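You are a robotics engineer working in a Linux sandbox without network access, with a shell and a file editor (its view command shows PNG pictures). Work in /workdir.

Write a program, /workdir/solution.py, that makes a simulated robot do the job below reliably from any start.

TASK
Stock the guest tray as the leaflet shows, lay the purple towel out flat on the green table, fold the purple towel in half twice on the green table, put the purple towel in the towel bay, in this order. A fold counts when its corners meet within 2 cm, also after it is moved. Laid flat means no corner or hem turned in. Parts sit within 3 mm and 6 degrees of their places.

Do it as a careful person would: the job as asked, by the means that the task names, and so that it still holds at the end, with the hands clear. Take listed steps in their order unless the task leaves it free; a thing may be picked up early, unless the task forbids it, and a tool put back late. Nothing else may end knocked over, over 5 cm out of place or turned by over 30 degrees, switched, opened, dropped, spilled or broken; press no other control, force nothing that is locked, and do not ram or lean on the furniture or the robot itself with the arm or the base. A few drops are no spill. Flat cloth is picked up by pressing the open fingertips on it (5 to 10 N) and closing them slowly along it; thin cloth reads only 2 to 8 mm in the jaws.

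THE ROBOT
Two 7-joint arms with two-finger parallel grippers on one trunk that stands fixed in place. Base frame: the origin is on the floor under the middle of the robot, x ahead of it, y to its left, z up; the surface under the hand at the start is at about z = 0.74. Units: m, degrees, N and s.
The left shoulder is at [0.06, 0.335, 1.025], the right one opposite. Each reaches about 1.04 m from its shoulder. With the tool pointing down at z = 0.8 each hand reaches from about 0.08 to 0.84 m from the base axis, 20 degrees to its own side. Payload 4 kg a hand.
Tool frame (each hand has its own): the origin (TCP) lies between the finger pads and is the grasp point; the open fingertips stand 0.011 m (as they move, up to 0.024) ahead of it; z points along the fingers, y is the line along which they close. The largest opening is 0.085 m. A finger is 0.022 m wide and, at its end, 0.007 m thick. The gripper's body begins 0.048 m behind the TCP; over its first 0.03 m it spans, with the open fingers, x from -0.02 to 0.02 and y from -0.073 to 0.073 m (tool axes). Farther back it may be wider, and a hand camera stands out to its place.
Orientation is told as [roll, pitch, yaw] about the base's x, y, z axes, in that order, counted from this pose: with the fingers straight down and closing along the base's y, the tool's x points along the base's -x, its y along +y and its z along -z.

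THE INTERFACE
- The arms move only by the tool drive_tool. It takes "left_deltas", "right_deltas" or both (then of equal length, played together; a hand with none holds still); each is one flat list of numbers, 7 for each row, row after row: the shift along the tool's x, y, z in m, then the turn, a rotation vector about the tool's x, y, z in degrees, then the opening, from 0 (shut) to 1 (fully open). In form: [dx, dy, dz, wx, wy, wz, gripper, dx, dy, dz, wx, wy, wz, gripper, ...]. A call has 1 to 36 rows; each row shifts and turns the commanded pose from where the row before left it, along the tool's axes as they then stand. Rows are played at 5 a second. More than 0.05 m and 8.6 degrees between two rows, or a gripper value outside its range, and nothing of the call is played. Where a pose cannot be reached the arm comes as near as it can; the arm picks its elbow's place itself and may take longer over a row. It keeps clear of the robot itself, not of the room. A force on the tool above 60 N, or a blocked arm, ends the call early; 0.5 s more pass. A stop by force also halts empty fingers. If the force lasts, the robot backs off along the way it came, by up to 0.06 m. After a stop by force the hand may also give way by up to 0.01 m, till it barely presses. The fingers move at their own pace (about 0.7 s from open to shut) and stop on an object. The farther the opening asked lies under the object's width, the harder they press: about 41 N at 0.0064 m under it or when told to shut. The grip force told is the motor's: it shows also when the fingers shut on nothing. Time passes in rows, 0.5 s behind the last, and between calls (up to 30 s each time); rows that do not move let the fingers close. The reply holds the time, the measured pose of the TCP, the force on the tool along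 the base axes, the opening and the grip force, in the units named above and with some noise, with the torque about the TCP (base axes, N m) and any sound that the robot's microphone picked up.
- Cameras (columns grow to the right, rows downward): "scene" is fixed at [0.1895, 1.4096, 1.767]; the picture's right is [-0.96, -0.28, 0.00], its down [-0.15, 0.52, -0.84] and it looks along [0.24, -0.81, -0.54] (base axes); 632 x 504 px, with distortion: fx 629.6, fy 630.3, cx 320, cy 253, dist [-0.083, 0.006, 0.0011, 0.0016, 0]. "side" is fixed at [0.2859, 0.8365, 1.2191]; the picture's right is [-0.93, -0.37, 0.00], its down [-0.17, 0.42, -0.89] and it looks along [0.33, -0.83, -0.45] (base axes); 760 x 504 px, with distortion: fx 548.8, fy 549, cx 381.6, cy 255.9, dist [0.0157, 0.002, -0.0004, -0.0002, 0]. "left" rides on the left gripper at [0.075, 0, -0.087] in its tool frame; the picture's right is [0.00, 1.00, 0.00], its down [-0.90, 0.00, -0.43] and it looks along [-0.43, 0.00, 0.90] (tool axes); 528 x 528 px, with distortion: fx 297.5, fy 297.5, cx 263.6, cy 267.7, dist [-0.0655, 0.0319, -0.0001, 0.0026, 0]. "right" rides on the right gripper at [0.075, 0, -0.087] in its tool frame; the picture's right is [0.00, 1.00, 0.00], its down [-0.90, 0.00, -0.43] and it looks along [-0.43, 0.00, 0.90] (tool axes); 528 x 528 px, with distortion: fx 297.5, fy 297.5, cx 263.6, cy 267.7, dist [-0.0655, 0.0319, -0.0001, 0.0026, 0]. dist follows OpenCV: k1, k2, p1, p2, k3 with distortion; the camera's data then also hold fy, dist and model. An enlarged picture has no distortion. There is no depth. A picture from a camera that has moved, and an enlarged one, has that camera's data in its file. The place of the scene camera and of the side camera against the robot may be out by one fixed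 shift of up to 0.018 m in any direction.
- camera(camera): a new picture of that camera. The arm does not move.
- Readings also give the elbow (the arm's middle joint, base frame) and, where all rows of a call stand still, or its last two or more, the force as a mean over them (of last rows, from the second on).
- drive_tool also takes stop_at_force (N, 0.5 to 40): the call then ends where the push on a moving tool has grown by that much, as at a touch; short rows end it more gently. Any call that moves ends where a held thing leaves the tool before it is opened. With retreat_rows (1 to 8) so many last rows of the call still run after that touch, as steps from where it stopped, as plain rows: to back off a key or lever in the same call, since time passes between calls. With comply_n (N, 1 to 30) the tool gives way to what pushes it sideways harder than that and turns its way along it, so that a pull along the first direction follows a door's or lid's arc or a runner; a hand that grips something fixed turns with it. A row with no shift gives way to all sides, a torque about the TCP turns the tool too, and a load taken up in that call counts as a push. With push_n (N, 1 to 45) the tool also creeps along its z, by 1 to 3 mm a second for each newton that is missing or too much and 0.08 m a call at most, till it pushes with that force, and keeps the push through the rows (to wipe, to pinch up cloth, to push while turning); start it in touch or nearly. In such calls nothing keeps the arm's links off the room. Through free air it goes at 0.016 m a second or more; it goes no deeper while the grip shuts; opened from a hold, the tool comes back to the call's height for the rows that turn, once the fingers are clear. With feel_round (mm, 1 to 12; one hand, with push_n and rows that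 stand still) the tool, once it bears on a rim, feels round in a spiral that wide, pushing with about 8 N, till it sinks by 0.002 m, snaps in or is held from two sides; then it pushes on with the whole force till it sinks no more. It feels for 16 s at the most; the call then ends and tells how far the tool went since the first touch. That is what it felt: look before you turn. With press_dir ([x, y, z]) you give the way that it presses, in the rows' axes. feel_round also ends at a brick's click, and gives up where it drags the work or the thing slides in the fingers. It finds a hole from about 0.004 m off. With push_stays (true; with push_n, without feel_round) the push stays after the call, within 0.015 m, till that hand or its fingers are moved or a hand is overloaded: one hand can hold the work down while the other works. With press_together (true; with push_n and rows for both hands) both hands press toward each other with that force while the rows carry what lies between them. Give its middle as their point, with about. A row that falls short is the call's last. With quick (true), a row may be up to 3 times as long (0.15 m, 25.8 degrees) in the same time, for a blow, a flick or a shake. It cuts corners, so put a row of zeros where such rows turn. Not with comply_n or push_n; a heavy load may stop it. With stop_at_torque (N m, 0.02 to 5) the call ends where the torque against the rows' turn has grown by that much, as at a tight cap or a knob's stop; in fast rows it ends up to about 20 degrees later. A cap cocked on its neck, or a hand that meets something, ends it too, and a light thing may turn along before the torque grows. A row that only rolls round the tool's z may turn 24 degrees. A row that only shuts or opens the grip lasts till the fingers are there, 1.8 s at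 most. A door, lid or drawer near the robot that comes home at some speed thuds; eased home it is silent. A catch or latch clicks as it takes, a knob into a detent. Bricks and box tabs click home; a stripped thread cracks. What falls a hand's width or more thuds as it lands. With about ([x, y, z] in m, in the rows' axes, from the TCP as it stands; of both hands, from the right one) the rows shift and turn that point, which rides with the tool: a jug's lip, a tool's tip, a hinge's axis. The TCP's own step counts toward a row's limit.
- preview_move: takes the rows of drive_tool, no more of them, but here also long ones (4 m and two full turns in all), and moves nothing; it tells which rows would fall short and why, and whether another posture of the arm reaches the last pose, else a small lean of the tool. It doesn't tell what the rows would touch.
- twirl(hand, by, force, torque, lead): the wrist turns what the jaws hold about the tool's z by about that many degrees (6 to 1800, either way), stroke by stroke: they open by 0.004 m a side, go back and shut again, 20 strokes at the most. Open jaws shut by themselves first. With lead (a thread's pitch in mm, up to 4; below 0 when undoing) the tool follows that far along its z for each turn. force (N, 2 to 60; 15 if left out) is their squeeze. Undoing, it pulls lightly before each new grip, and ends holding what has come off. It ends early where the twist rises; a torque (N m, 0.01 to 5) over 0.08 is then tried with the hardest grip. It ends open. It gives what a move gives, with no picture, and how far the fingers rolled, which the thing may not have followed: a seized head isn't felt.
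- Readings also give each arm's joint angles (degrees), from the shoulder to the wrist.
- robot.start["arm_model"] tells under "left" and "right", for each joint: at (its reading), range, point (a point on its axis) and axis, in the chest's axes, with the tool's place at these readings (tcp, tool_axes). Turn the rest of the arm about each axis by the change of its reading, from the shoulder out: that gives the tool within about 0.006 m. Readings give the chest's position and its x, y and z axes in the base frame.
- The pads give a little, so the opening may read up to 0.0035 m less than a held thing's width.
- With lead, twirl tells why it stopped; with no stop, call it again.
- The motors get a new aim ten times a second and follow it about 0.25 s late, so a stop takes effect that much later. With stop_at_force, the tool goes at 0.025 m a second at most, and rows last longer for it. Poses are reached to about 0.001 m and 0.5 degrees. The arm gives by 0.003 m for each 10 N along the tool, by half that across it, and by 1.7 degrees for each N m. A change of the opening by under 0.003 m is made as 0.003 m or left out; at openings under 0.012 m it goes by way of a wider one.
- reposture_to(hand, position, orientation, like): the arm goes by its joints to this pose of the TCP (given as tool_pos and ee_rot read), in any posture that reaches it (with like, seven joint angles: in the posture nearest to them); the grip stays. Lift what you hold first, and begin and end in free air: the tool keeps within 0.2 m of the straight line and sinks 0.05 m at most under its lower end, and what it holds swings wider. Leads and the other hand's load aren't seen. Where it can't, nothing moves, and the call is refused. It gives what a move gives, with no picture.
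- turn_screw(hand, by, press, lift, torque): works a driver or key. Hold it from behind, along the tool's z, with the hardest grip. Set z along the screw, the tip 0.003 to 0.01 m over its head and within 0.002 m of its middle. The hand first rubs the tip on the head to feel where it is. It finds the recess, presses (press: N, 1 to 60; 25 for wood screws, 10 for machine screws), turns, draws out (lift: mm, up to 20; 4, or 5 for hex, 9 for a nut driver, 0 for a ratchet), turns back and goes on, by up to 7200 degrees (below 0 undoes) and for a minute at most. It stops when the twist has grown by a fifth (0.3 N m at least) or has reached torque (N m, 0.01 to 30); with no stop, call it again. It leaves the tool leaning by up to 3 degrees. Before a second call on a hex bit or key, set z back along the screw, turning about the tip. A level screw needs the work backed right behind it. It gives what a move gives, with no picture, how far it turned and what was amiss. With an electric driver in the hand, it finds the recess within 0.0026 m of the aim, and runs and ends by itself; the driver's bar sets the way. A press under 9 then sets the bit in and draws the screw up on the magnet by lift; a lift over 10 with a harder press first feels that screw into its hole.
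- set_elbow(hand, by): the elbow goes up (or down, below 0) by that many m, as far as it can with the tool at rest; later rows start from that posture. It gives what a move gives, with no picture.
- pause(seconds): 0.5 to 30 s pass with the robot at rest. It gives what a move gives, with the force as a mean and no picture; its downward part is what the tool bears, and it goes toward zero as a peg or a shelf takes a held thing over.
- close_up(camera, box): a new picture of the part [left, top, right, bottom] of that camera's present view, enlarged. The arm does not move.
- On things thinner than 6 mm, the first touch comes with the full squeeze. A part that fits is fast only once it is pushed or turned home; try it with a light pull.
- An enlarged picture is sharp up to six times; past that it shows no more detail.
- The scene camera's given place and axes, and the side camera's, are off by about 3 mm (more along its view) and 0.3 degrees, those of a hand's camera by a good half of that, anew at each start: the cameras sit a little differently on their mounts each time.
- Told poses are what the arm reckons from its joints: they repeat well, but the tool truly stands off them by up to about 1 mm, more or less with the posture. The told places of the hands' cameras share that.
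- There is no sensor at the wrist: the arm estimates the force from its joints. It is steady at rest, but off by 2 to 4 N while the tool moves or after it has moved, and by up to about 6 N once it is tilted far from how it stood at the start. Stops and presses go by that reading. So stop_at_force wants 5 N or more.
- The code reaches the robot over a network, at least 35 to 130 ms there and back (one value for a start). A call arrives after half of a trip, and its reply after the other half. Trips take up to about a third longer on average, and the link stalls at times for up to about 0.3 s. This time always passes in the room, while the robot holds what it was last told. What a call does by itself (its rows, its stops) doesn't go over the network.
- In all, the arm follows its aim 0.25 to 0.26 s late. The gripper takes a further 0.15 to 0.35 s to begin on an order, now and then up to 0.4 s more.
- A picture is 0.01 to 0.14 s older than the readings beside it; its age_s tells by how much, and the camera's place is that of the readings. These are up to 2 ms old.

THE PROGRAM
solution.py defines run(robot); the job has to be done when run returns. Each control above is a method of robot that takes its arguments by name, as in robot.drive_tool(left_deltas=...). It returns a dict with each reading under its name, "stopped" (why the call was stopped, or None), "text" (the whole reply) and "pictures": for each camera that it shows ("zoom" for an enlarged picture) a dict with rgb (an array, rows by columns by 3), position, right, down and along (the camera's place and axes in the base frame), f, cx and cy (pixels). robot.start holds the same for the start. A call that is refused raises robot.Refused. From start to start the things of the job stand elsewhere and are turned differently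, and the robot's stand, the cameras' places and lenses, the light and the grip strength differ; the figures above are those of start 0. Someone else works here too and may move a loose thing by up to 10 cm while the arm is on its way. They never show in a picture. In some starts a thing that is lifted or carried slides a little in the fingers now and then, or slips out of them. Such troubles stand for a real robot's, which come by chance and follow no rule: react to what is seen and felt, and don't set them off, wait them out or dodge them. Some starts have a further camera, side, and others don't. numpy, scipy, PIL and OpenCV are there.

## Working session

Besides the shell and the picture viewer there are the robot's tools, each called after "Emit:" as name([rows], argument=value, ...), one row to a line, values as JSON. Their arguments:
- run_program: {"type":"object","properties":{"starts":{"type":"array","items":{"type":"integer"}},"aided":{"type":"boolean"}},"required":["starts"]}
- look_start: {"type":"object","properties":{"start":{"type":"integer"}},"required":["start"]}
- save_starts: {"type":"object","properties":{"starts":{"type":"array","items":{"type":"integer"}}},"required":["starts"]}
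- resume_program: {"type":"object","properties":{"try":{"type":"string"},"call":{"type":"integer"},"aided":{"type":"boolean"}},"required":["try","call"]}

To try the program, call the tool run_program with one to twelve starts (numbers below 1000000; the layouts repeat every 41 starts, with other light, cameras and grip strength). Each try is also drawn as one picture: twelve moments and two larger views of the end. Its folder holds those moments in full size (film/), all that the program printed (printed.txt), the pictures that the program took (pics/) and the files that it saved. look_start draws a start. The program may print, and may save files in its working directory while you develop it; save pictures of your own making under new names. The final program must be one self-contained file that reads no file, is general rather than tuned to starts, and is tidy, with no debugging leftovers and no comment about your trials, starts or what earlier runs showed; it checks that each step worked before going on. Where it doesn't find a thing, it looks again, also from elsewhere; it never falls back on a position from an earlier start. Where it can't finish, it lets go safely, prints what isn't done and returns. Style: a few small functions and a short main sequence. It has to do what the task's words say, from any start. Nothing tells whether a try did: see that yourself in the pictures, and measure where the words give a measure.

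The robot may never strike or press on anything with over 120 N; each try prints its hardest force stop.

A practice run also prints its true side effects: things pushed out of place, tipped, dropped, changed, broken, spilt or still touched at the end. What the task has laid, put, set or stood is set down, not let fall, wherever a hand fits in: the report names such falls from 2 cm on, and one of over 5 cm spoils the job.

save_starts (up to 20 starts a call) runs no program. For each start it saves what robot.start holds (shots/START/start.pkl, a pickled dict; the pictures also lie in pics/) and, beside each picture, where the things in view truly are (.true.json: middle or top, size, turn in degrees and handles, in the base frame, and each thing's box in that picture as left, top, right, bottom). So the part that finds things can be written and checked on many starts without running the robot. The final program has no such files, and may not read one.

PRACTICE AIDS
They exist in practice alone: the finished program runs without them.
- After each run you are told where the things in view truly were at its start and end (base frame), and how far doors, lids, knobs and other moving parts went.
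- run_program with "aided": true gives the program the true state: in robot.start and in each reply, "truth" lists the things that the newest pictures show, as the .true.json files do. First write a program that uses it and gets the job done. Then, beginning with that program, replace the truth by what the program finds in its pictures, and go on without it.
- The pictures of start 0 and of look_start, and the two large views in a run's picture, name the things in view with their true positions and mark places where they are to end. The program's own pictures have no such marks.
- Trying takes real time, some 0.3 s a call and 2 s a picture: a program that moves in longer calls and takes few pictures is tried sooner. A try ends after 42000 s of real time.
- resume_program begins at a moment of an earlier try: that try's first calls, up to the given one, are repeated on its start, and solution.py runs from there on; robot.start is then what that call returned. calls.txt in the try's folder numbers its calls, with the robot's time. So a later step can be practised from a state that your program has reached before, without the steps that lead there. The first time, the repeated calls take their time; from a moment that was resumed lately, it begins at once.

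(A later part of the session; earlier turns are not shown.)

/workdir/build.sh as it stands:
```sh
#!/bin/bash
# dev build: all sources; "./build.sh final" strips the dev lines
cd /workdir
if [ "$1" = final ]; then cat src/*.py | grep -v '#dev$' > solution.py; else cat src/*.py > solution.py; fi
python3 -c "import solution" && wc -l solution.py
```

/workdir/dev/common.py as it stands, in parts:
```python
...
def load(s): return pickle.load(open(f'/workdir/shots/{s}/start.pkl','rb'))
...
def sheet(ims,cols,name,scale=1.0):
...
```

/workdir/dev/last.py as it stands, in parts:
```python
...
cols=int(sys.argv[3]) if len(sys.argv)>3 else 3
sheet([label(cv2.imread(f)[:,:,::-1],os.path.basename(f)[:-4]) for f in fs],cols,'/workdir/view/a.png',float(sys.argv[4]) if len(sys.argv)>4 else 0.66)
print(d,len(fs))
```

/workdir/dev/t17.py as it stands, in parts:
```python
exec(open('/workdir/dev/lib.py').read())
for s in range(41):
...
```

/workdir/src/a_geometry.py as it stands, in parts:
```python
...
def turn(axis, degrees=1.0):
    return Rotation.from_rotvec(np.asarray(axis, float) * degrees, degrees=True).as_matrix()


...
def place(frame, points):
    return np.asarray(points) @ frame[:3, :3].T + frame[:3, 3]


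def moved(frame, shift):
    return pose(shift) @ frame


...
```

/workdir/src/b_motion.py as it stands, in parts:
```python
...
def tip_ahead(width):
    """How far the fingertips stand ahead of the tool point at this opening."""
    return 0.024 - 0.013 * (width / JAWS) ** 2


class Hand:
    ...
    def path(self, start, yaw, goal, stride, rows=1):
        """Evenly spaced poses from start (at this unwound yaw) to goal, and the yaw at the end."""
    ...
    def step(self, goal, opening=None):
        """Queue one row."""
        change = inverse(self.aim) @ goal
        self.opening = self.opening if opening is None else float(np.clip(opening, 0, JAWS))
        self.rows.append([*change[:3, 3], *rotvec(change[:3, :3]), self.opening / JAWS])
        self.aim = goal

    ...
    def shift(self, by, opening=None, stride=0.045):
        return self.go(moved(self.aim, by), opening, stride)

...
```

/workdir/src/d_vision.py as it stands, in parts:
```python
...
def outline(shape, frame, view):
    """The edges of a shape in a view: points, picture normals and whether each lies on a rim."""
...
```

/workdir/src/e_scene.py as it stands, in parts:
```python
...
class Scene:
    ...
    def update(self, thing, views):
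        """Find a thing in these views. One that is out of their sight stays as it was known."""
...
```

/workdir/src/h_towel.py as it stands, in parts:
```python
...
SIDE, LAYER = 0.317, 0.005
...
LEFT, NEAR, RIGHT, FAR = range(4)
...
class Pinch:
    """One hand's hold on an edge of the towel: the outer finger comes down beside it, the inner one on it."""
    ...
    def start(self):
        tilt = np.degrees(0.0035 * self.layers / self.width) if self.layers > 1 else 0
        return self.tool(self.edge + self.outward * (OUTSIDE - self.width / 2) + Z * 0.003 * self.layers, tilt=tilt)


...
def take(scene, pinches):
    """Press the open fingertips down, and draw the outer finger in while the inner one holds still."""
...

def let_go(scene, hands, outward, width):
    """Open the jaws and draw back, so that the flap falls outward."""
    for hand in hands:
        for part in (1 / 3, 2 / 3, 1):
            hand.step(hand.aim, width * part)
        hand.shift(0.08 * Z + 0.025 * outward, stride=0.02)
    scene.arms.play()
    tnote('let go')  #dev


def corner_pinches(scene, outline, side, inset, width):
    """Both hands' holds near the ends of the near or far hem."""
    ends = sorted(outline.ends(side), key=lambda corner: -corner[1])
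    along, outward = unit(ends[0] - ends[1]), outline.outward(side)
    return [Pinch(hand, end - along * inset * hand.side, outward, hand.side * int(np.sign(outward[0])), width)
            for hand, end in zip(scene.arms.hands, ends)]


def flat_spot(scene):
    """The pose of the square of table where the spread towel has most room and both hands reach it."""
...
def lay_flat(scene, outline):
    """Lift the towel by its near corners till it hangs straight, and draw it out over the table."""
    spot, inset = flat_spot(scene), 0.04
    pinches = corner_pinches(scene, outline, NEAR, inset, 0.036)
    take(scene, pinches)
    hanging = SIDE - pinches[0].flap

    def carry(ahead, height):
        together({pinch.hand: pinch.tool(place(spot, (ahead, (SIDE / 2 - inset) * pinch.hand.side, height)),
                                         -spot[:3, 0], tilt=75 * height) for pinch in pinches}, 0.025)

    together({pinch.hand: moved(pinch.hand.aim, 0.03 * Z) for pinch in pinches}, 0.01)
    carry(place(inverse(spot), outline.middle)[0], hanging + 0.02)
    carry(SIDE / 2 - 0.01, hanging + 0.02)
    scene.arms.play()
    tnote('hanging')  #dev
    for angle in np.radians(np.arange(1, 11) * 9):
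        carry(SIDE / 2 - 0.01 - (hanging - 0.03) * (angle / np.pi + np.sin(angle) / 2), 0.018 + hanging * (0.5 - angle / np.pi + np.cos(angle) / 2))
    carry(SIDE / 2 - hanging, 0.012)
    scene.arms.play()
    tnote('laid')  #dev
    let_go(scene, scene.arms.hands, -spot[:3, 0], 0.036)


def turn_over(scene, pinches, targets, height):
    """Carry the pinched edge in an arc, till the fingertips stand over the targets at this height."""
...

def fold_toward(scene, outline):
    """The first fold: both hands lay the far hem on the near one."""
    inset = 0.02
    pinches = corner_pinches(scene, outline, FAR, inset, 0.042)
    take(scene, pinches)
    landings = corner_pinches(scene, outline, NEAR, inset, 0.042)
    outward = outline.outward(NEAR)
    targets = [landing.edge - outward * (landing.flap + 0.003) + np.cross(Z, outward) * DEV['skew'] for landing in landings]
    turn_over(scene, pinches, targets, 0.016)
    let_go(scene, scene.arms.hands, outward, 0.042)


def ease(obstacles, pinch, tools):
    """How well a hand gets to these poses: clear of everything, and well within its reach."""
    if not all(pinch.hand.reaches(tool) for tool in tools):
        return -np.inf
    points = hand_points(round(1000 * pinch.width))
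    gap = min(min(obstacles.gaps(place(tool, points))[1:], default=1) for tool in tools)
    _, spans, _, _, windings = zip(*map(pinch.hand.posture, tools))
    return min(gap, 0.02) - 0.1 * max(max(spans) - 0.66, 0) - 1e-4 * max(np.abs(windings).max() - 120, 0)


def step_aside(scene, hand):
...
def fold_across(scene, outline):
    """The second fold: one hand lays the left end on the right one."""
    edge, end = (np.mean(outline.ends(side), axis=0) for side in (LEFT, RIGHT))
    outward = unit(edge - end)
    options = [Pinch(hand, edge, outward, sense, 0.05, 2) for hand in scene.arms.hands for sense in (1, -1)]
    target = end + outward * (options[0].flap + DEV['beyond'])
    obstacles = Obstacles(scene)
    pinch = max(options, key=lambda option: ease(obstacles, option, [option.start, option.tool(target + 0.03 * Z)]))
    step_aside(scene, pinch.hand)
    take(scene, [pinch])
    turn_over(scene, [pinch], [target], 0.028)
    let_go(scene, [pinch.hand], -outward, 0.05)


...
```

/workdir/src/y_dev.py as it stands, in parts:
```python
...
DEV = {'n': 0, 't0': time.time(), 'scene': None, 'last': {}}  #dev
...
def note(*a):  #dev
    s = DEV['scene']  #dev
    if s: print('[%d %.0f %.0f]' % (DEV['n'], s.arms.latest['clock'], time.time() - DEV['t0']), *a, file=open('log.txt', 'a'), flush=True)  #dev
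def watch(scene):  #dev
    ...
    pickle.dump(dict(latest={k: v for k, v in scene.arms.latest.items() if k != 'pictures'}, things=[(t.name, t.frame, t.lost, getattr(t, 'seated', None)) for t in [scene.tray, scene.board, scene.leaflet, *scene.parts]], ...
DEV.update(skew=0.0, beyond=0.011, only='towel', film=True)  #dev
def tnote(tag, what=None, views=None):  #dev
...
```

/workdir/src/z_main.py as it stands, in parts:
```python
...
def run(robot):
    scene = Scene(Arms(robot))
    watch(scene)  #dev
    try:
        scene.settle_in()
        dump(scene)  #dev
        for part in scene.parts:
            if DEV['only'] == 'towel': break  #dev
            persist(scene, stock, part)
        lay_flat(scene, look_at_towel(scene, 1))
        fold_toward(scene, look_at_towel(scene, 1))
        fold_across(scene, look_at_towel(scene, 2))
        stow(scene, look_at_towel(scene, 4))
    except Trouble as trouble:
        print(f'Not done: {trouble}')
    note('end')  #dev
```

Emit:
run_program(starts=[1,10,20,24], aided=true)

```text
start 1: the program ran to its end; ended at 29 s after 18 calls; force stops 0; side effects: guest towel is still touched; picture: runs/017_start1/film.png
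truly, at the start (base frame, m): guest tray middle [0.641, -0.495, 0.753], turned 103.0 degrees; green rinsing cup middle [0.298, 0.28, 0.781], turned -123.0 degrees; green cup lid middle [0.416, 0.291, 0.761], turned -88.0 degrees; shampoo bottle middle [0.59, 0.182, 0.79], turned -88.0 degrees; body wash bottle middle [0.52, 0.179, 0.79], turned -88.0 degrees; white soap dish middle [0.368, 0.175, 0.756], turned 95.0 degrees; yellow soap bar middle [0.44, 0.192, 0.759], turned -88.0 degrees; toothbrush box middle [0.591, 0.317, 0.827], turned -88.0 degrees; toothbrush box middle [0.593, 0.257, 0.827], turned -88.0 degrees; purple towel middle [0.511, -0.099, 0.754], its own corners [[0.647, 0.015, 0.743], [0.403, 0.078, 0.744], [0.388, -0.213, 0.743], [0.583, -0.277, 0.758]], 63% lying open; green table top [0.67, -0.1, 0.74], turned -90.0 degrees; towel bay top [0.709, -0.48, 0.745], turned 103.0 degrees; grey parts board middle [0.473, 0.238, 0.753], turned -88.0 degrees
truly, at the end (base frame, m): guest tray middle [0.641, -0.495, 0.753], turned 103.0 degrees; green rinsing cup middle [0.298, 0.28, 0.781], turned -123.0 degrees; green cup lid middle [0.416, 0.291, 0.761], turned -88.0 degrees; shampoo bottle middle [0.59, 0.182, 0.79], turned -88.0 degrees; body wash bottle middle [0.52, 0.179, 0.79], turned -88.0 degrees; white soap dish middle [0.368, 0.175, 0.756], turned 95.0 degrees; yellow soap bar middle [0.44, 0.192, 0.759], turned -88.0 degrees; toothbrush box middle [0.591, 0.317, 0.827], turned -88.0 degrees; toothbrush box middle [0.593, 0.257, 0.827], turned -88.0 degrees; purple towel middle [0.512, -0.1, 0.754], its own corners [[0.647, 0.015, 0.743], [0.416, 0.058, 0.746], [0.403, -0.202, 0.743], [0.583, -0.277, 0.758]], 60% lying open; green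 table top [0.67, -0.1, 0.74], turned -90.0 degrees; towel bay top [0.709, -0.48, 0.745], turned 103.0 degrees; grey parts board middle [0.473, 0.238, 0.753], turned -88.0 degrees; dried plum tin middle [0.363, -0.29, 0.561], turned -90.0 degrees; white parts board middle [0.475, -0.29, 0.538], turned -90.0 degrees; slate tower base middle [0.395, -0.1, 0.354], turned -90.0 degrees
Not done: the fingers missed the towel

start 10: the program ran to its end; ended at 32 s after 19 calls; force stops 0; side effects: guest towel is still touched; picture: runs/017_start10/film.png
truly, at the start (base frame, m): guest tray middle [0.731, -0.587, 0.753], turned 29.0 degrees; green rinsing cup middle [0.409, 0.241, 0.784], turned 68.0 degrees; green cup lid middle [0.501, 0.226, 0.761], turned -89.0 degrees; shampoo bottle middle [0.674, 0.116, 0.79], turned -89.0 degrees; body wash bottle middle [0.604, 0.114, 0.79], turned -89.0 degrees; white soap dish middle [0.42, 0.127, 0.756], turned -46.0 degrees; yellow soap bar middle [0.524, 0.127, 0.759], turned -89.0 degrees; toothbrush box middle [0.675, 0.251, 0.827], turned -89.0 degrees; toothbrush box middle [0.677, 0.191, 0.827], turned -89.0 degrees; purple towel middle [0.646, -0.116, 0.754], its own corners [[0.778, 0.001, 0.743], [0.534, 0.058, 0.744], [0.526, -0.233, 0.743], [0.722, -0.293, 0.758]], 63% lying open; green table top [0.77, -0.15, 0.74], turned -90.0 degrees; towel bay top [0.765, -0.649, 0.745], turned 29.0 degrees; grey parts board middle [0.557, 0.173, 0.753], turned -89.0 degrees
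truly, at the end (base frame, m): guest tray middle [0.731, -0.587, 0.753], turned 29.0 degrees; green rinsing cup middle [0.409, 0.241, 0.784], turned 68.0 degrees; green cup lid middle [0.501, 0.226, 0.761], turned -89.0 degrees; shampoo bottle middle [0.674, 0.116, 0.79], turned -89.0 degrees; body wash bottle middle [0.604, 0.114, 0.79], turned -89.0 degrees; white soap dish middle [0.42, 0.127, 0.756], turned -46.0 degrees; yellow soap bar middle [0.524, 0.127, 0.759], turned -89.0 degrees; toothbrush box middle [0.675, 0.251, 0.827], turned -89.0 degrees; toothbrush box middle [0.677, 0.191, 0.827], turned -89.0 degrees; purple towel middle [0.634, -0.103, 0.77], its own corners [[0.779, 0.001, 0.743], [0.587, 0.045, 0.892], [0.475, -0.139, 0.743], [0.697, -0.298, 0.743]], 62% lying open; green table top [0.77, -0.15, 0.74], turned -90.0 degrees; towel bay top [0.765, -0.649, 0.745], turned 29.0 degrees; grey parts board middle [0.557, 0.173, 0.753], turned -89.0 degrees; leaflet middle [0.935, -0.095, 0.873], turned -76.0 degrees
Not done: stopped in row 10 (right hand): the held thing left the tool; the commanded pose is now the measured one

start 20: the program ran to its end; ended at 32 s after 19 calls; force stops 0; side effects: guest towel is still touched; picture: runs/017_start20/film.png
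truly, at the start (base frame, m): guest tray middle [0.583, -0.528, 0.753], turned -41.0 degrees; green rinsing cup middle [0.57, 0.322, 0.784], turned -94.0 degrees; green cup lid middle [0.48, 0.329, 0.761], turned -94.0 degrees; shampoo bottle middle [0.641, 0.201, 0.79], turned -94.0 degrees; body wash bottle middle [0.407, 0.26, 0.79], turned 80.0 degrees; white soap dish middle [0.367, 0.346, 0.754], turned 115.0 degrees; yellow soap bar middle [0.369, 0.209, 0.758], turned 6.0 degrees; toothbrush box middle [0.656, 0.336, 0.827], turned -94.0 degrees; toothbrush box middle [0.652, 0.276, 0.827], turned -94.0 degrees; purple towel middle [0.548, -0.073, 0.754], its own corners [[0.697, 0.021, 0.743], [0.465, 0.117, 0.744], [0.411, -0.17, 0.743], [0.594, -0.26, 0.758]], 63% lying open; green table top [0.72, -0.1, 0.74], turned -90.0 degrees; towel bay top [0.537, -0.58, 0.745], turned -41.0 degrees; grey parts board middle [0.531, 0.27, 0.753], turned -94.0 degrees
truly, at the end (base frame, m): guest tray middle [0.583, -0.528, 0.753], turned -41.0 degrees; green rinsing cup middle [0.57, 0.322, 0.784], turned -94.0 degrees; green cup lid middle [0.48, 0.329, 0.761], turned -94.0 degrees; shampoo bottle middle [0.641, 0.201, 0.79], turned -94.0 degrees; body wash bottle middle [0.407, 0.26, 0.79], turned 80.0 degrees; white soap dish middle [0.367, 0.346, 0.754], turned 115.0 degrees; yellow soap bar middle [0.369, 0.209, 0.758], turned 6.0 degrees; toothbrush box middle [0.656, 0.336, 0.827], turned -94.0 degrees; toothbrush box middle [0.652, 0.276, 0.827], turned -94.0 degrees; purple towel middle [0.538, 0.038, 0.835], its own corners [[0.587, 0.114, 0.743], [0.509, 0.086, 1.025], [0.579, -0.02, 0.802], [0.467, -0.053, 0.743]], 21% lying open; green table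 top [0.72, -0.1, 0.74], turned -90.0 degrees; towel bay top [0.537, -0.58, 0.745], turned -41.0 degrees; grey parts board middle [0.531, 0.27, 0.753], turned -94.0 degrees; leaflet middle [0.865, -0.008, 0.873], turned -106.0 degrees
Not done: stopped in row 16 (right hand): the held thing left the tool; the commanded pose is now the measured one

start 24: the program ran to its end; ended at 112 s after 71 calls; force stops 0; side effects: none; picture: runs/017_start24/film.png
truly, at the start (base frame, m): guest tray middle [0.671, -0.319, 0.753], turned -96.0 degrees; green rinsing cup middle [0.656, 0.382, 0.784], turned -88.0 degrees; green cup lid middle [0.566, 0.379, 0.761], turned -88.0 degrees; shampoo bottle middle [0.74, 0.269, 0.79], turned -88.0 degrees; body wash bottle middle [0.67, 0.267, 0.79], turned -88.0 degrees; white soap dish middle [0.454, 0.365, 0.754], turned 130.0 degrees; yellow soap bar middle [0.487, 0.259, 0.759], turned 75.0 degrees; toothbrush box middle [0.741, 0.404, 0.827], turned -88.0 degrees; toothbrush box middle [0.742, 0.344, 0.827], turned -88.0 degrees; purple towel middle [0.626, 0.012, 0.754], its own corners [[0.787, 0.085, 0.743], [0.571, 0.213, 0.744], [0.476, -0.063, 0.743], [0.645, -0.178, 0.758]], 63% lying open; green table top [0.82, 0.0, 0.74], turned -90.0 degrees; towel bay top [0.601, -0.311, 0.745], turned -96.0 degrees; grey parts board middle [0.623, 0.326, 0.753], turned -88.0 degrees
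truly, at the end (base frame, m): guest tray middle [0.671, -0.319, 0.753], turned -96.0 degrees; green rinsing cup middle [0.656, 0.382, 0.784], turned -88.0 degrees; green cup lid middle [0.566, 0.379, 0.761], turned -88.0 degrees; shampoo bottle middle [0.74, 0.269, 0.79], turned -88.0 degrees; body wash bottle middle [0.67, 0.267, 0.79], turned -88.0 degrees; white soap dish middle [0.454, 0.365, 0.754], turned 130.0 degrees; yellow soap bar middle [0.487, 0.259, 0.759], turned 75.0 degrees; toothbrush box middle [0.741, 0.404, 0.827], turned -88.0 degrees; toothbrush box middle [0.742, 0.344, 0.827], turned -88.0 degrees; purple towel middle [0.613, -0.294, 0.761], its own corners [[0.527, -0.335, 0.748], [0.554, -0.352, 0.771], [0.556, -0.371, 0.748], [0.535, -0.363, 0.75]], 27% lying open; green table top [0.82, 0.0, 0.74], turned -90.0 degrees; towel bay top [0.601, -0.311, 0.745], turned -96.0 degrees; grey parts board middle [0.623, 0.326, 0.753], turned -88.0 degrees
truly, parts that move: brown carton right bottom flap turns from 90 (shut) to 0 (open) degrees: -0 at the start, -0 to -0 on the way, -0 at the end; brown carton left bottom flap turns from 90 (shut) to 0 (open) degrees: 0 at the start, 0 to 0 on the way, 0 at the end; brown carton front bottom flap turns from 90 (shut) to 0 (open) degrees: 0 at the start, 0 to 0 on the way, 0 at the end; brown carton back bottom flap turns from 90 (shut) to 0 (open) degrees: 0 at the start, 0 to 0 on the way, 0 at the end
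```

```bash
cd /workdir; for s in 1 10 20 24; do echo "## $s"; grep -v update runs/017_start$s/log.txt | sed 's/np.float64//g; s/array//g' | cut -c1-330; done
cat > dev/ts.py <<'E'
# sheet of towel dev pictures: python3 dev/ts.py cols files...
import sys; sys.path.insert(0,'/workdir/dev')
from common import *
ims=[]
for f in sys.argv[2:]:
    im=cv2.imread(f)[...,::-1]; s=min(1,416/im.shape[1],330/im.shape[0]); im=np.ascontiguousarray(cv2.resize(im,None,fx=s,fy=s,interpolation=cv2.INTER_AREA))
    cv2.putText(im,f.split('start')[1][:-4],(3,14),0,0.5,(255,0,0),2); ims.append(im)
sheet(ims,int(sys.argv[1]),'/workdir/view/a.png')
E
python3 dev/ts.py 4 runs/017_start24/t*.jpg runs/017_start1/t*pinched.jpg runs/017_start10/t*pinched.jpg runs/017_start20/t*pinched.jpg
```

```text
## 1
[14 21 81] TOWEL look [[646, 11], [407, 74], [391, -211], [584, -282]] [246 285 205 298] 0.0601
[14 21 81]    true [[647, 15, 743], [403, 78, 744], [388, -213, 743], [583, -277, 758]] 0.63 0.783
[14 21 82] flat spot 0.036 [448. -72. 740.] yaw 0.0 tilt 0.0
[18 28 133] TOWEL pinched [('left', 0.004, [-3.2, 1.8, 7.7], ([0.4365, 0.0314, 0.7672]), (0.0319), [47.7, 44.2, 14.5, 99.9, -16.4, 37.8, 69.2]), ('right', 0.0023, [-2.4, 0.3, 6.6], ([ 0.4244, -0.1726,  0.7678]), (0.0314), [18.2, 37.9, -6.4, 115.7, 7.7, 26.7, 56.5])]
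[18 28 133]    true [[647, 15, 743], [416, 58, 746], [403, -202, 743], [583, -277, 758]] 0.6 0.783
[18 28 133] end
## 10
[14 22 83] TOWEL look [[777, -3], [538, 56], [526, -231], [720, -298]] [245 286 204 300] 0.0599
[14 22 83]    true [[778, 1, 743], [534, 58, 744], [526, -233, 743], [722, -293, 758]] 0.63 0.783
[14 22 84] flat spot 0.026 [ 568. -136.  740.] yaw 10.0 tilt 0.0
[18 29 142] TOWEL pinched [('left', 0.004, [-2.9, 0.4, 7.3], ([0.5679, 0.0124, 0.767 ]), (0.0314), [36.4, 55.2, 9.3, 72.1, -10.0, 53.0, 67.4]), ('right', 0.0032, [-3.1, -1.3, 8.3], ([ 0.5599, -0.1917,  0.7668]), (0.0318), [15.5, 47.3, 0.0, 90.8, 0.5, 41.9, 71.9])]
[18 29 142]    true [[778, 1, 743], [546, 37, 745], [541, -216, 761], [721, -293, 758]] 0.6 0.783
[19 32 169] stopped: stopped in row 10 (right hand): the held thing left the tool; the commanded pose is now the measured one []
[19 32 169] end
## 20
[14 21 74] TOWEL look [[694, 19], [466, 112], [412, -167], [592, -263]] [246 284 204 299] 0.0598
[14 21 74]    true [[697, 21, 743], [465, 117, 744], [411, -170, 743], [594, -260, 758]] 0.63 0.783
[14 21 75] flat spot 0.0349 [504. -64. 740.] yaw 0.0 tilt 0.0
[18 28 125] TOWEL pinched [('left', 0.004, [-3.4, 1.6, 7.8], ([0.4891, 0.0654, 0.7672]), (0.0317), [37.8, 45.9, 9.9, 94.8, -10.7, 39.9, 78.1]), ('right', 0.0047, [-3.7, -1.1, 7.2], ([ 0.4505, -0.1335,  0.7678]), (0.0314), [23.8, 40.6, -3.8, 108.0, 4.7, 31.4, 48.1])]
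[18 28 125]    true [[697, 21, 743], [478, 108, 753], [428, -161, 743], [594, -260, 758]] 0.6 0.782
[19 32 164] stopped: stopped in row 16 (right hand): the held thing left the tool; the commanded pose is now the measured one []
[19 32 164] end
## 24
[14 21 82] TOWEL look [[783, 83], [573, 210], [478, -63], [642, -183]] [245 288 202 300] 0.06
[14 21 82]    true [[787, 85, 743], [571, 213, 744], [476, -63, 743], [645, -178, 758]] 0.63 0.783
[14 21 82] flat spot 0.0212 [592.   8. 740.] yaw 0.0 tilt 0.0
[18 29 150] TOWEL pinched [('left', 0.004, [-3.9, 1.5, 6.8], ([0.5896, 0.1616, 0.7669]), (0.0319), [21.4, 50.6, 7.0, 82.8, -7.5, 46.7, 97.2]), ('right', 0.0036, [-2.4, -1.5, 8.2], ([ 0.5211, -0.0336,  0.7672]), (0.031), [33.0, 49.8, 0.6, 84.5, -0.5, 45.3, 38.8])]
[18 29 150]    true [[787, 85, 743], [583, 196, 750], [493, -53, 743], [645, -178, 758]] 0.61 0.782
[20 34 211] TOWEL hanging 
[20 34 211]    true [[717, 150, 745], [742, 162, 1049], [720, -136, 1002], [759, -157, 743]] 0.11 1.051
[22 39 256] TOWEL laid 
[22 39 256]    true [[744, 155, 743], [467, 163, 763], [435, -132, 745], [739, -157, 745]] 0.9 0.766
[24 42 286] TOWEL let go 
[24 42 286]    true [[743, 156, 743], [425, 157, 743], [428, -150, 743], [740, -157, 745]] 1.0 0.751
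[27 45 296] TOWEL look [[739, 153], [429, 156], [427, -146], [736, -156]] [310 301 309 309] 0.0962
[27 45 296]    true [[743, 156, 743], [425, 157, 743], [428, -150, 743], [740, -157, 745]] 1.0 0.751
[31 52 345] TOWEL pinched [('left', 0.0072, [0.5, 0.0, 6.5], ([0.7036, 0.1332, 0.7675]), (0.0355), [21.0, 65.1, 11.3, 48.7, -11.0, 66.4, 78.7]), ('right', 0.0072, [-0.1, -0.3, 7.4], ([ 0.7022, -0.136 ,  0.7671]), (0.0343), [15.4, 65.1, -3.9, 48.7, 4.0, 65.9, 70.9])]
[31 52 345]    true [[708, 157, 743], [433, 161, 743], [427, -151, 743], [706, -157, 743]] 0.93 0.758
[33 56 389] TOWEL turned 
[33 56 389]    true [[473, 158, 753], [432, 162, 743], [427, -153, 743], [467, -147, 751]] 0.46 0.769
[35 59 421] TOWEL let go 
[35 59 421]    true [[463, 157, 751], [423, 160, 744], [427, -153, 743], [406, -143, 751]] 0.47 0.776
[41 63 435] TOWEL look [[547, 152], [424, 155], [404, -142], [568, -158]] [123 297 164 311] 0.0442
[41 63 435]    true [[463, 157, 751], [423, 160, 744], [427, -153, 743], [406, -143, 751]] 0.47 0.776
[46 74 496] TOWEL pinched [('left', 0.01, [-0.5, 0.7, 5.6], ([0.4862, 0.1102, 0.7686]), (0.047), [36.7, 43.5, 21.5, 104.3, -38.1, 37.1, 9.8])]
[46 74 496]    true [[471, 133, 752], [449, 151, 743], [427, -154, 743], [406, -143, 748]] 0.44 0.784
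[48 79 543] TOWEL turned 
[48 79 543]    true [[428, -143, 756], [435, -63, 769], [428, -154, 743], [406, -143, 747]] 0.28 0.787
[50 82 569] TOWEL let go 
[50 82 569]    true [[424, -143, 754], [426, -132, 768], [428, -154, 743], [406, -143, 743]] 0.28 0.79
[56 87 586] TOWEL look [[562, -15], [408, 6], [397, -139], [565, -159]] [155 145 169 144] 0.0261
[56 87 586]    true [[424, -143, 754], [426, -132, 768], [428, -154, 743], [406, -143, 743]] 0.28 0.79
[56 87 586] stow options [(0.011), (0.0182), (0.02), (0.0182), (0.0159), (0.0177), (0.0142), (0.0141)]
[61 98 656] TOWEL pinched [('right', 0.0152, [-1.2, 2.9, 5.4], ([ 0.478 , -0.0544,  0.7758]), (0.0563), [48.0, 50.7, 16.2, 83.9, -3.6, 56.0, -42.1])]
[61 98 656]    true [[423, -153, 754], [425, -141, 768], [426, -163, 743], [405, -153, 741]] 0.23 0.788
[63 101 694] TOWEL lifted 
[63 101 694]    true [[419, -74, 779], [436, -109, 809], [448, -55, 762], [425, -72, 770]] 0.12 0.917
[65 105 756] TOWEL over 
[65 105 756]    true [[531, -372, 764], [547, -408, 794], [556, -381, 748], [535, -387, 755]] 0.12 0.902
[67 107 803] TOWEL in 
[67 107 803]    true [[529, -327, 748], [556, -343, 771], [555, -363, 748], [534, -354, 751]] 0.19 0.805
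[69 110 841] TOWEL let go 
[69 110 841]    true [[527, -335, 748], [554, -352, 771], [556, -371, 748], [535, -363, 750]] 0.27 0.793
[71 112 848] TOWEL stowed [[686, -224], [527, -221], [522, -348], [690, -372]] [159 127 169 148] 0.026
[71 112 848]    true [[527, -335, 748], [554, -352, 771], [556, -371, 748], [535, -363, 750]] 0.27 0.793
[71 112 848] bay [ 600.5 -311.9  744.7] yaw -96.5 tilt 0.1 outward [ 0.11  0.99 -0.  ]
[71 112 848] end
```

View /workdir/view/a.png

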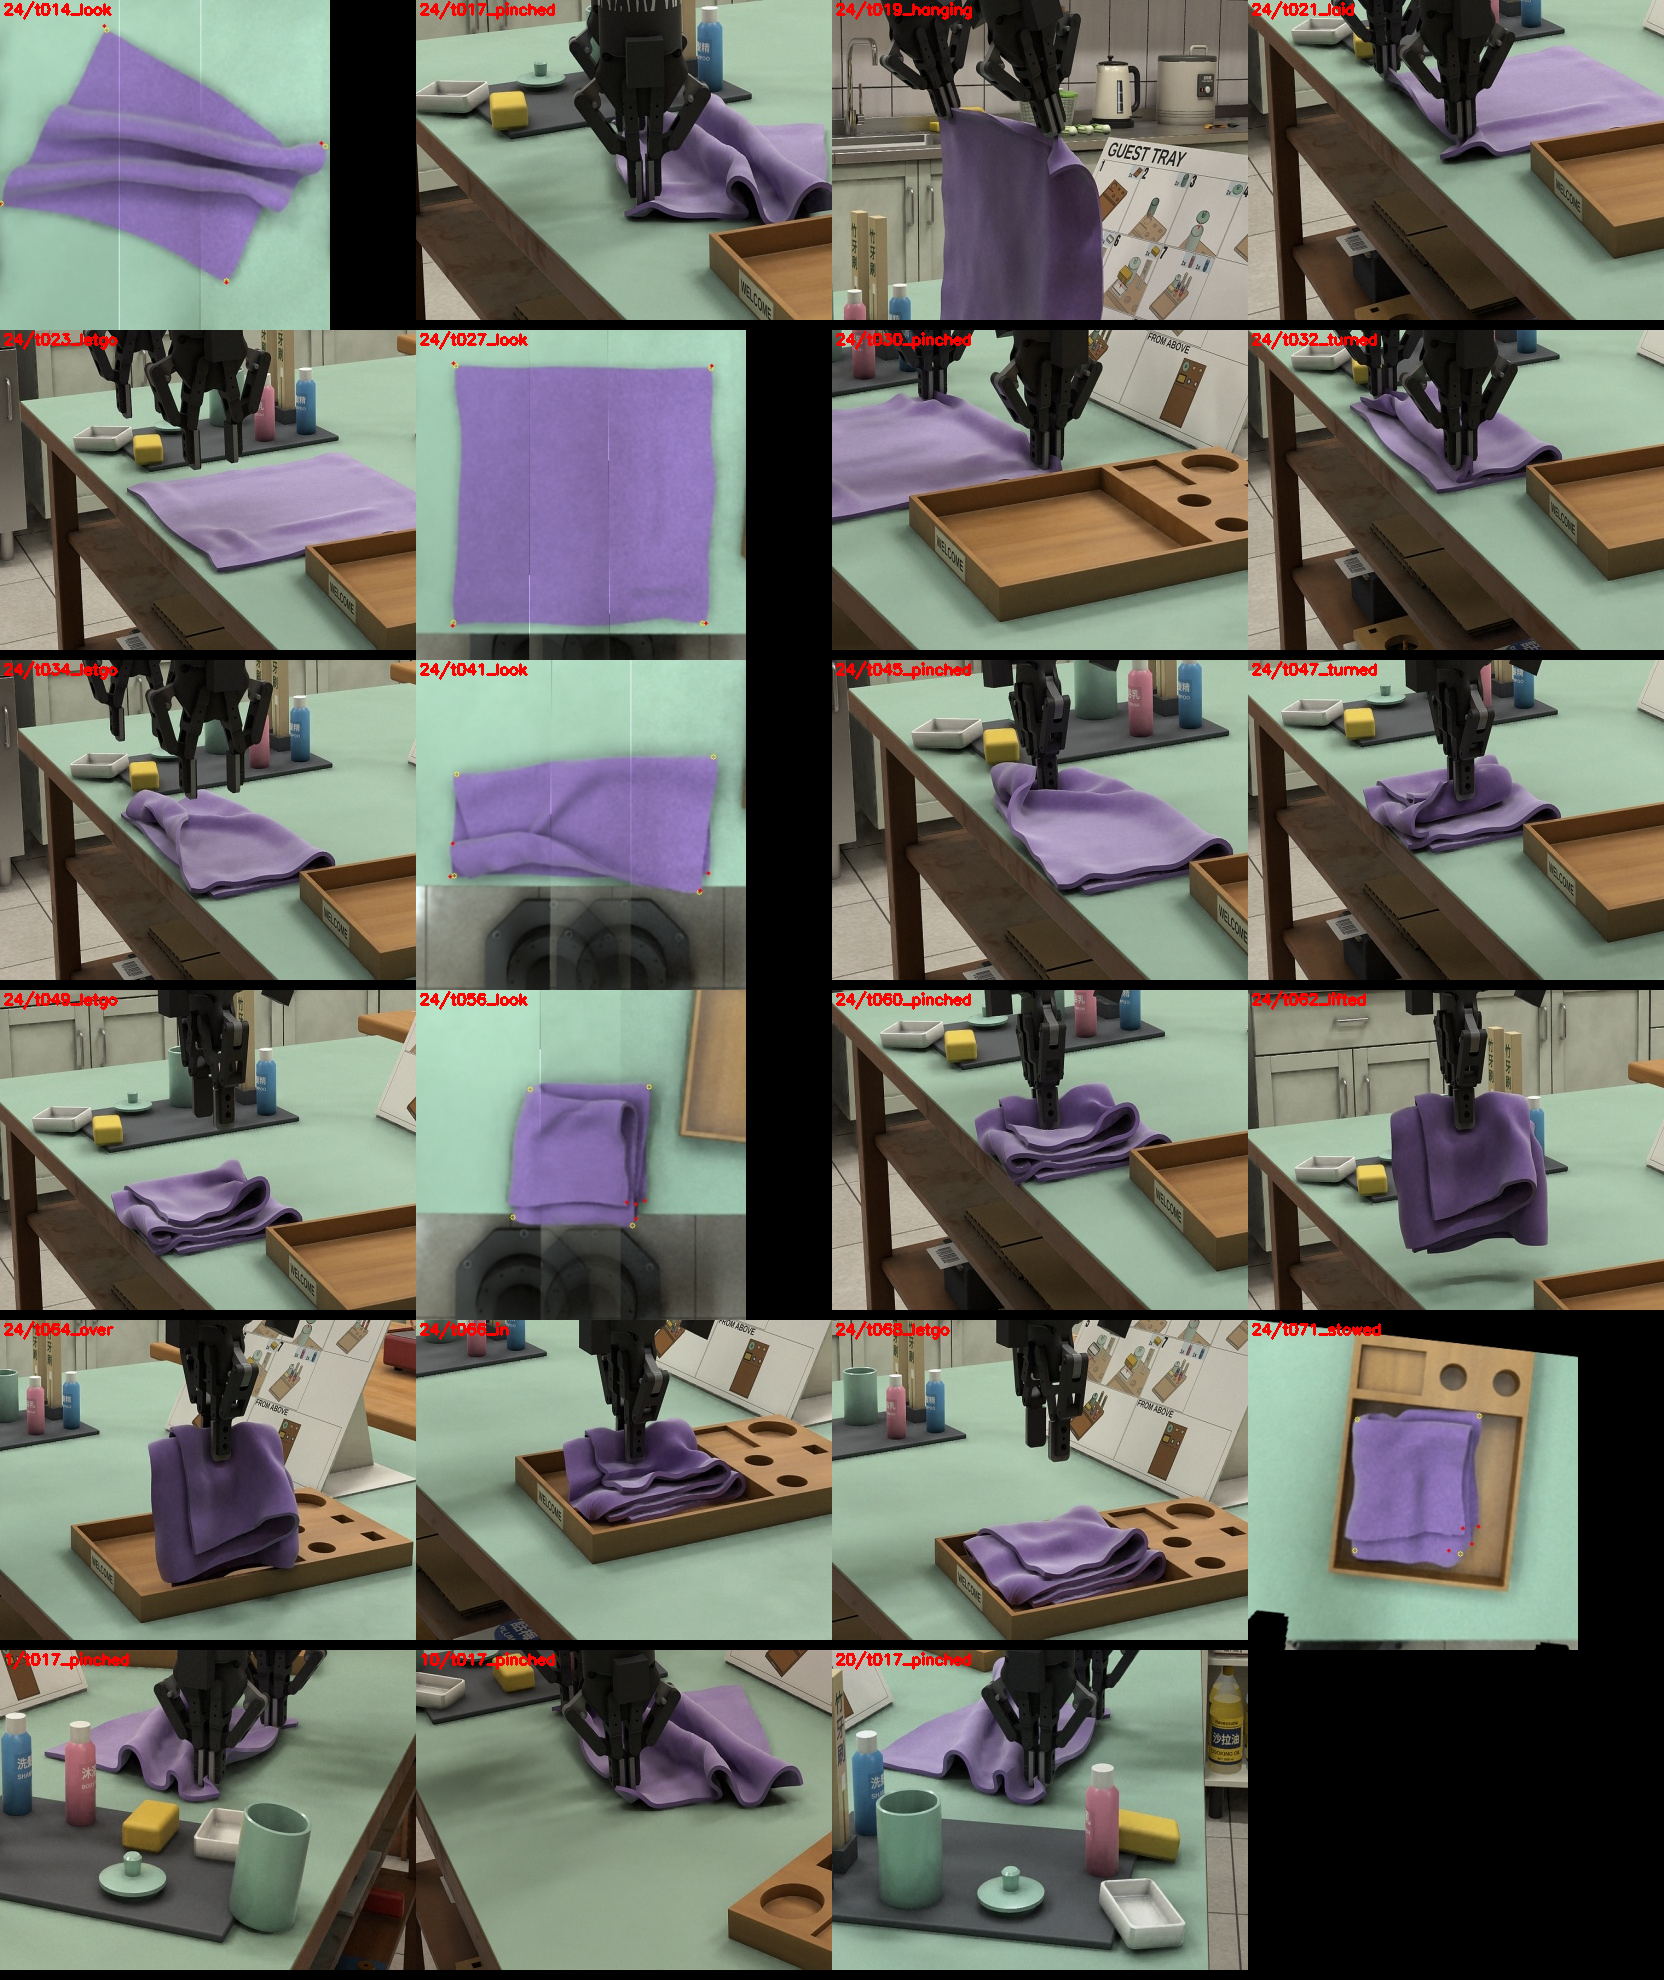

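```bash
cd /workdir && python3 - <<'E'
p='src/h_towel.py'; s=open(p).read()
s=s.replace('''def let_go(scene, hands, outward, width):
    """Open the jaws and draw back, so that the flap falls outward."""
    for hand in hands:
        for part in (1 / 3, 2 / 3, 1):
            hand.step(hand.aim, width * part)
        hand.shift(0.08 * Z + 0.025 * outward, stride=0.02)
''','''def let_go(scene, hands, onward, width):
    """Open the jaws with the trailing finger held still, and stroke the flap over with it."""
    for hand in hands:
        for part in (1 / 4, 2 / 4, 3 / 4, 1):
            hand.step(moved(hand.aim, onward * width / 8), width * part)
        hand.shift(0.006 * Z + 0.025 * onward, stride=0.01).shift(0.07 * Z + 0.02 * onward, stride=0.02)
''')
s=s.replace('''    spot, inset = flat_spot(scene), 0.04
    pinches = corner_pinches(scene, outline, NEAR, inset, 0.036)
    take(scene, pinches)
    hanging = SIDE - pinches[0].flap
''','''    spot, inset = flat_spot(scene), 0.035
    pinches = corner_pinches(scene, outline, NEAR, inset - 0.007, 0.052)
    take(scene, pinches)
    hanging = SIDE - pinches[0].flap - 0.008
''').replace("hanging + 0.02)","hanging + 0.045)").replace("let_go(scene, scene.arms.hands, -spot[:3, 0], 0.036)","let_go(scene, scene.arms.hands, -spot[:3, 0], 0.04)").replace("0.018 + hanging * (0.5","0.018 + (hanging + 0.025) * (0.5")
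a=s.index('def fold_toward'); b=s.index('def ease')
s=s[:a]+'''def fold_toward(scene, outline):
    """The first fold: both hands lay the far hem on the near one."""
    angle, bite = DEV['v']['angle'], DEV['v']['bite']
    pinches, targets, onward = [], [], outline.outward(NEAR)
    ahead = outline.outward(FAR)
    for hand, corner in zip(scene.arms.hands, outline.corners[[0, 3]]):
        aside = np.cross(Z, ahead) * hand.side
        outward = turn(Z, angle * hand.side) @ ahead
        edge = corner - {0: 0.016 * aside, 45: 0 * aside, 90: 0.011 * ahead}[angle]
        pinches.append(Pinch(hand, edge, outward, hand.side if angle < 60 else -hand.side, bite))
    take(scene, pinches)
    tips = [place(pinch.hand.aim, tip_ahead(0) * Z) for pinch in pinches]
    middle, near = outline.corners[[0, 3]].mean(0), outline.corners[1:3].mean(0)
    for pinch, tip in zip(pinches, tips):
        back, aside = (middle - tip) @ ahead, (tip - middle) @ np.cross(Z, ahead)
        targets.append(near - onward * (back + 0.006) + np.cross(onward, Z) * (aside + 0.003 * pinch.hand.side - DEV['v']['skew']))
    note('targets', np.round(targets, 3).tolist())  #dev
    turn_over(scene, pinches, targets, 0.016)
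    let_go(scene, scene.arms.hands, onward, 0.04)


'''+s[b:]
s=s.replace("DEV['beyond']","DEV['v']['beyond']").replace("0.05, 2) for hand","DEV['v']['bite2'], 2) for hand")
open(p,'w').write(s)
p='src/z_main.py'; s=open(p).read()
s=s.replace("    watch(scene)  #dev\n","    watch(scene); DEV['v'] = {**DEV['v'], **VARIANTS.get(tuple(robot.start['left_tool_pos']), {})}; note(DEV['v'])  #dev\n")
open(p,'w').write(s)
p='src/y_dev.py'; s=open(p).read()
s=s.replace("DEV.update(skew=0.0, beyond=0.011, only='towel', film=True)","DEV.update(only='towel', film=True, v=dict(skew=0.0, beyond=0.011, angle=0, bite=0.042, bite2=0.05))")
open(p,'w').write(s)
E
cat > dev/var.py <<'E'
# python3 dev/var.py '{start: {param: value}}' -> src/y_var.py
import sys; sys.path.insert(0,'/workdir/dev')
from common import load
V=eval(sys.argv[1]); open('/workdir/src/y_var.py','w').write('VARIANTS = %r  #dev\n'%{tuple(load(s)['left_tool_pos']):v for s,v in V.items()})
E
cat > dev/tl.sh <<'E'
#!/bin/bash
# compact towel log
for d in "$@"; do echo "## $d"; grep -v "update\|elbow\|   ->" $d/log.txt | sed 's/np.float64//g; s/array//g; s/, \[[-0-9., ]*\])/)/g; s/\[[0-9]* [0-9]* [0-9]*\] *//; s/TOWEL //' | awk '/^true/{printf " | %s", substr($0,6); next}{printf "\n%s",$0}END{print ""}' | sed 's/, /,/g' | cut -c1-260; done
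E
chmod +x dev/tl.sh
python3 dev/var.py "{10:dict(angle=45,bite=0.05),20:dict(angle=90,bite=0.042),4:dict(angle=0,bite=0.042),5:dict(angle=0,bite=0.032,bite2=0.04),8:dict(angle=45,bite=0.044,bite2=0.04),13:dict(angle=90,bite=0.036)}"; ./build.sh
```

```text
1596 solution.py
```

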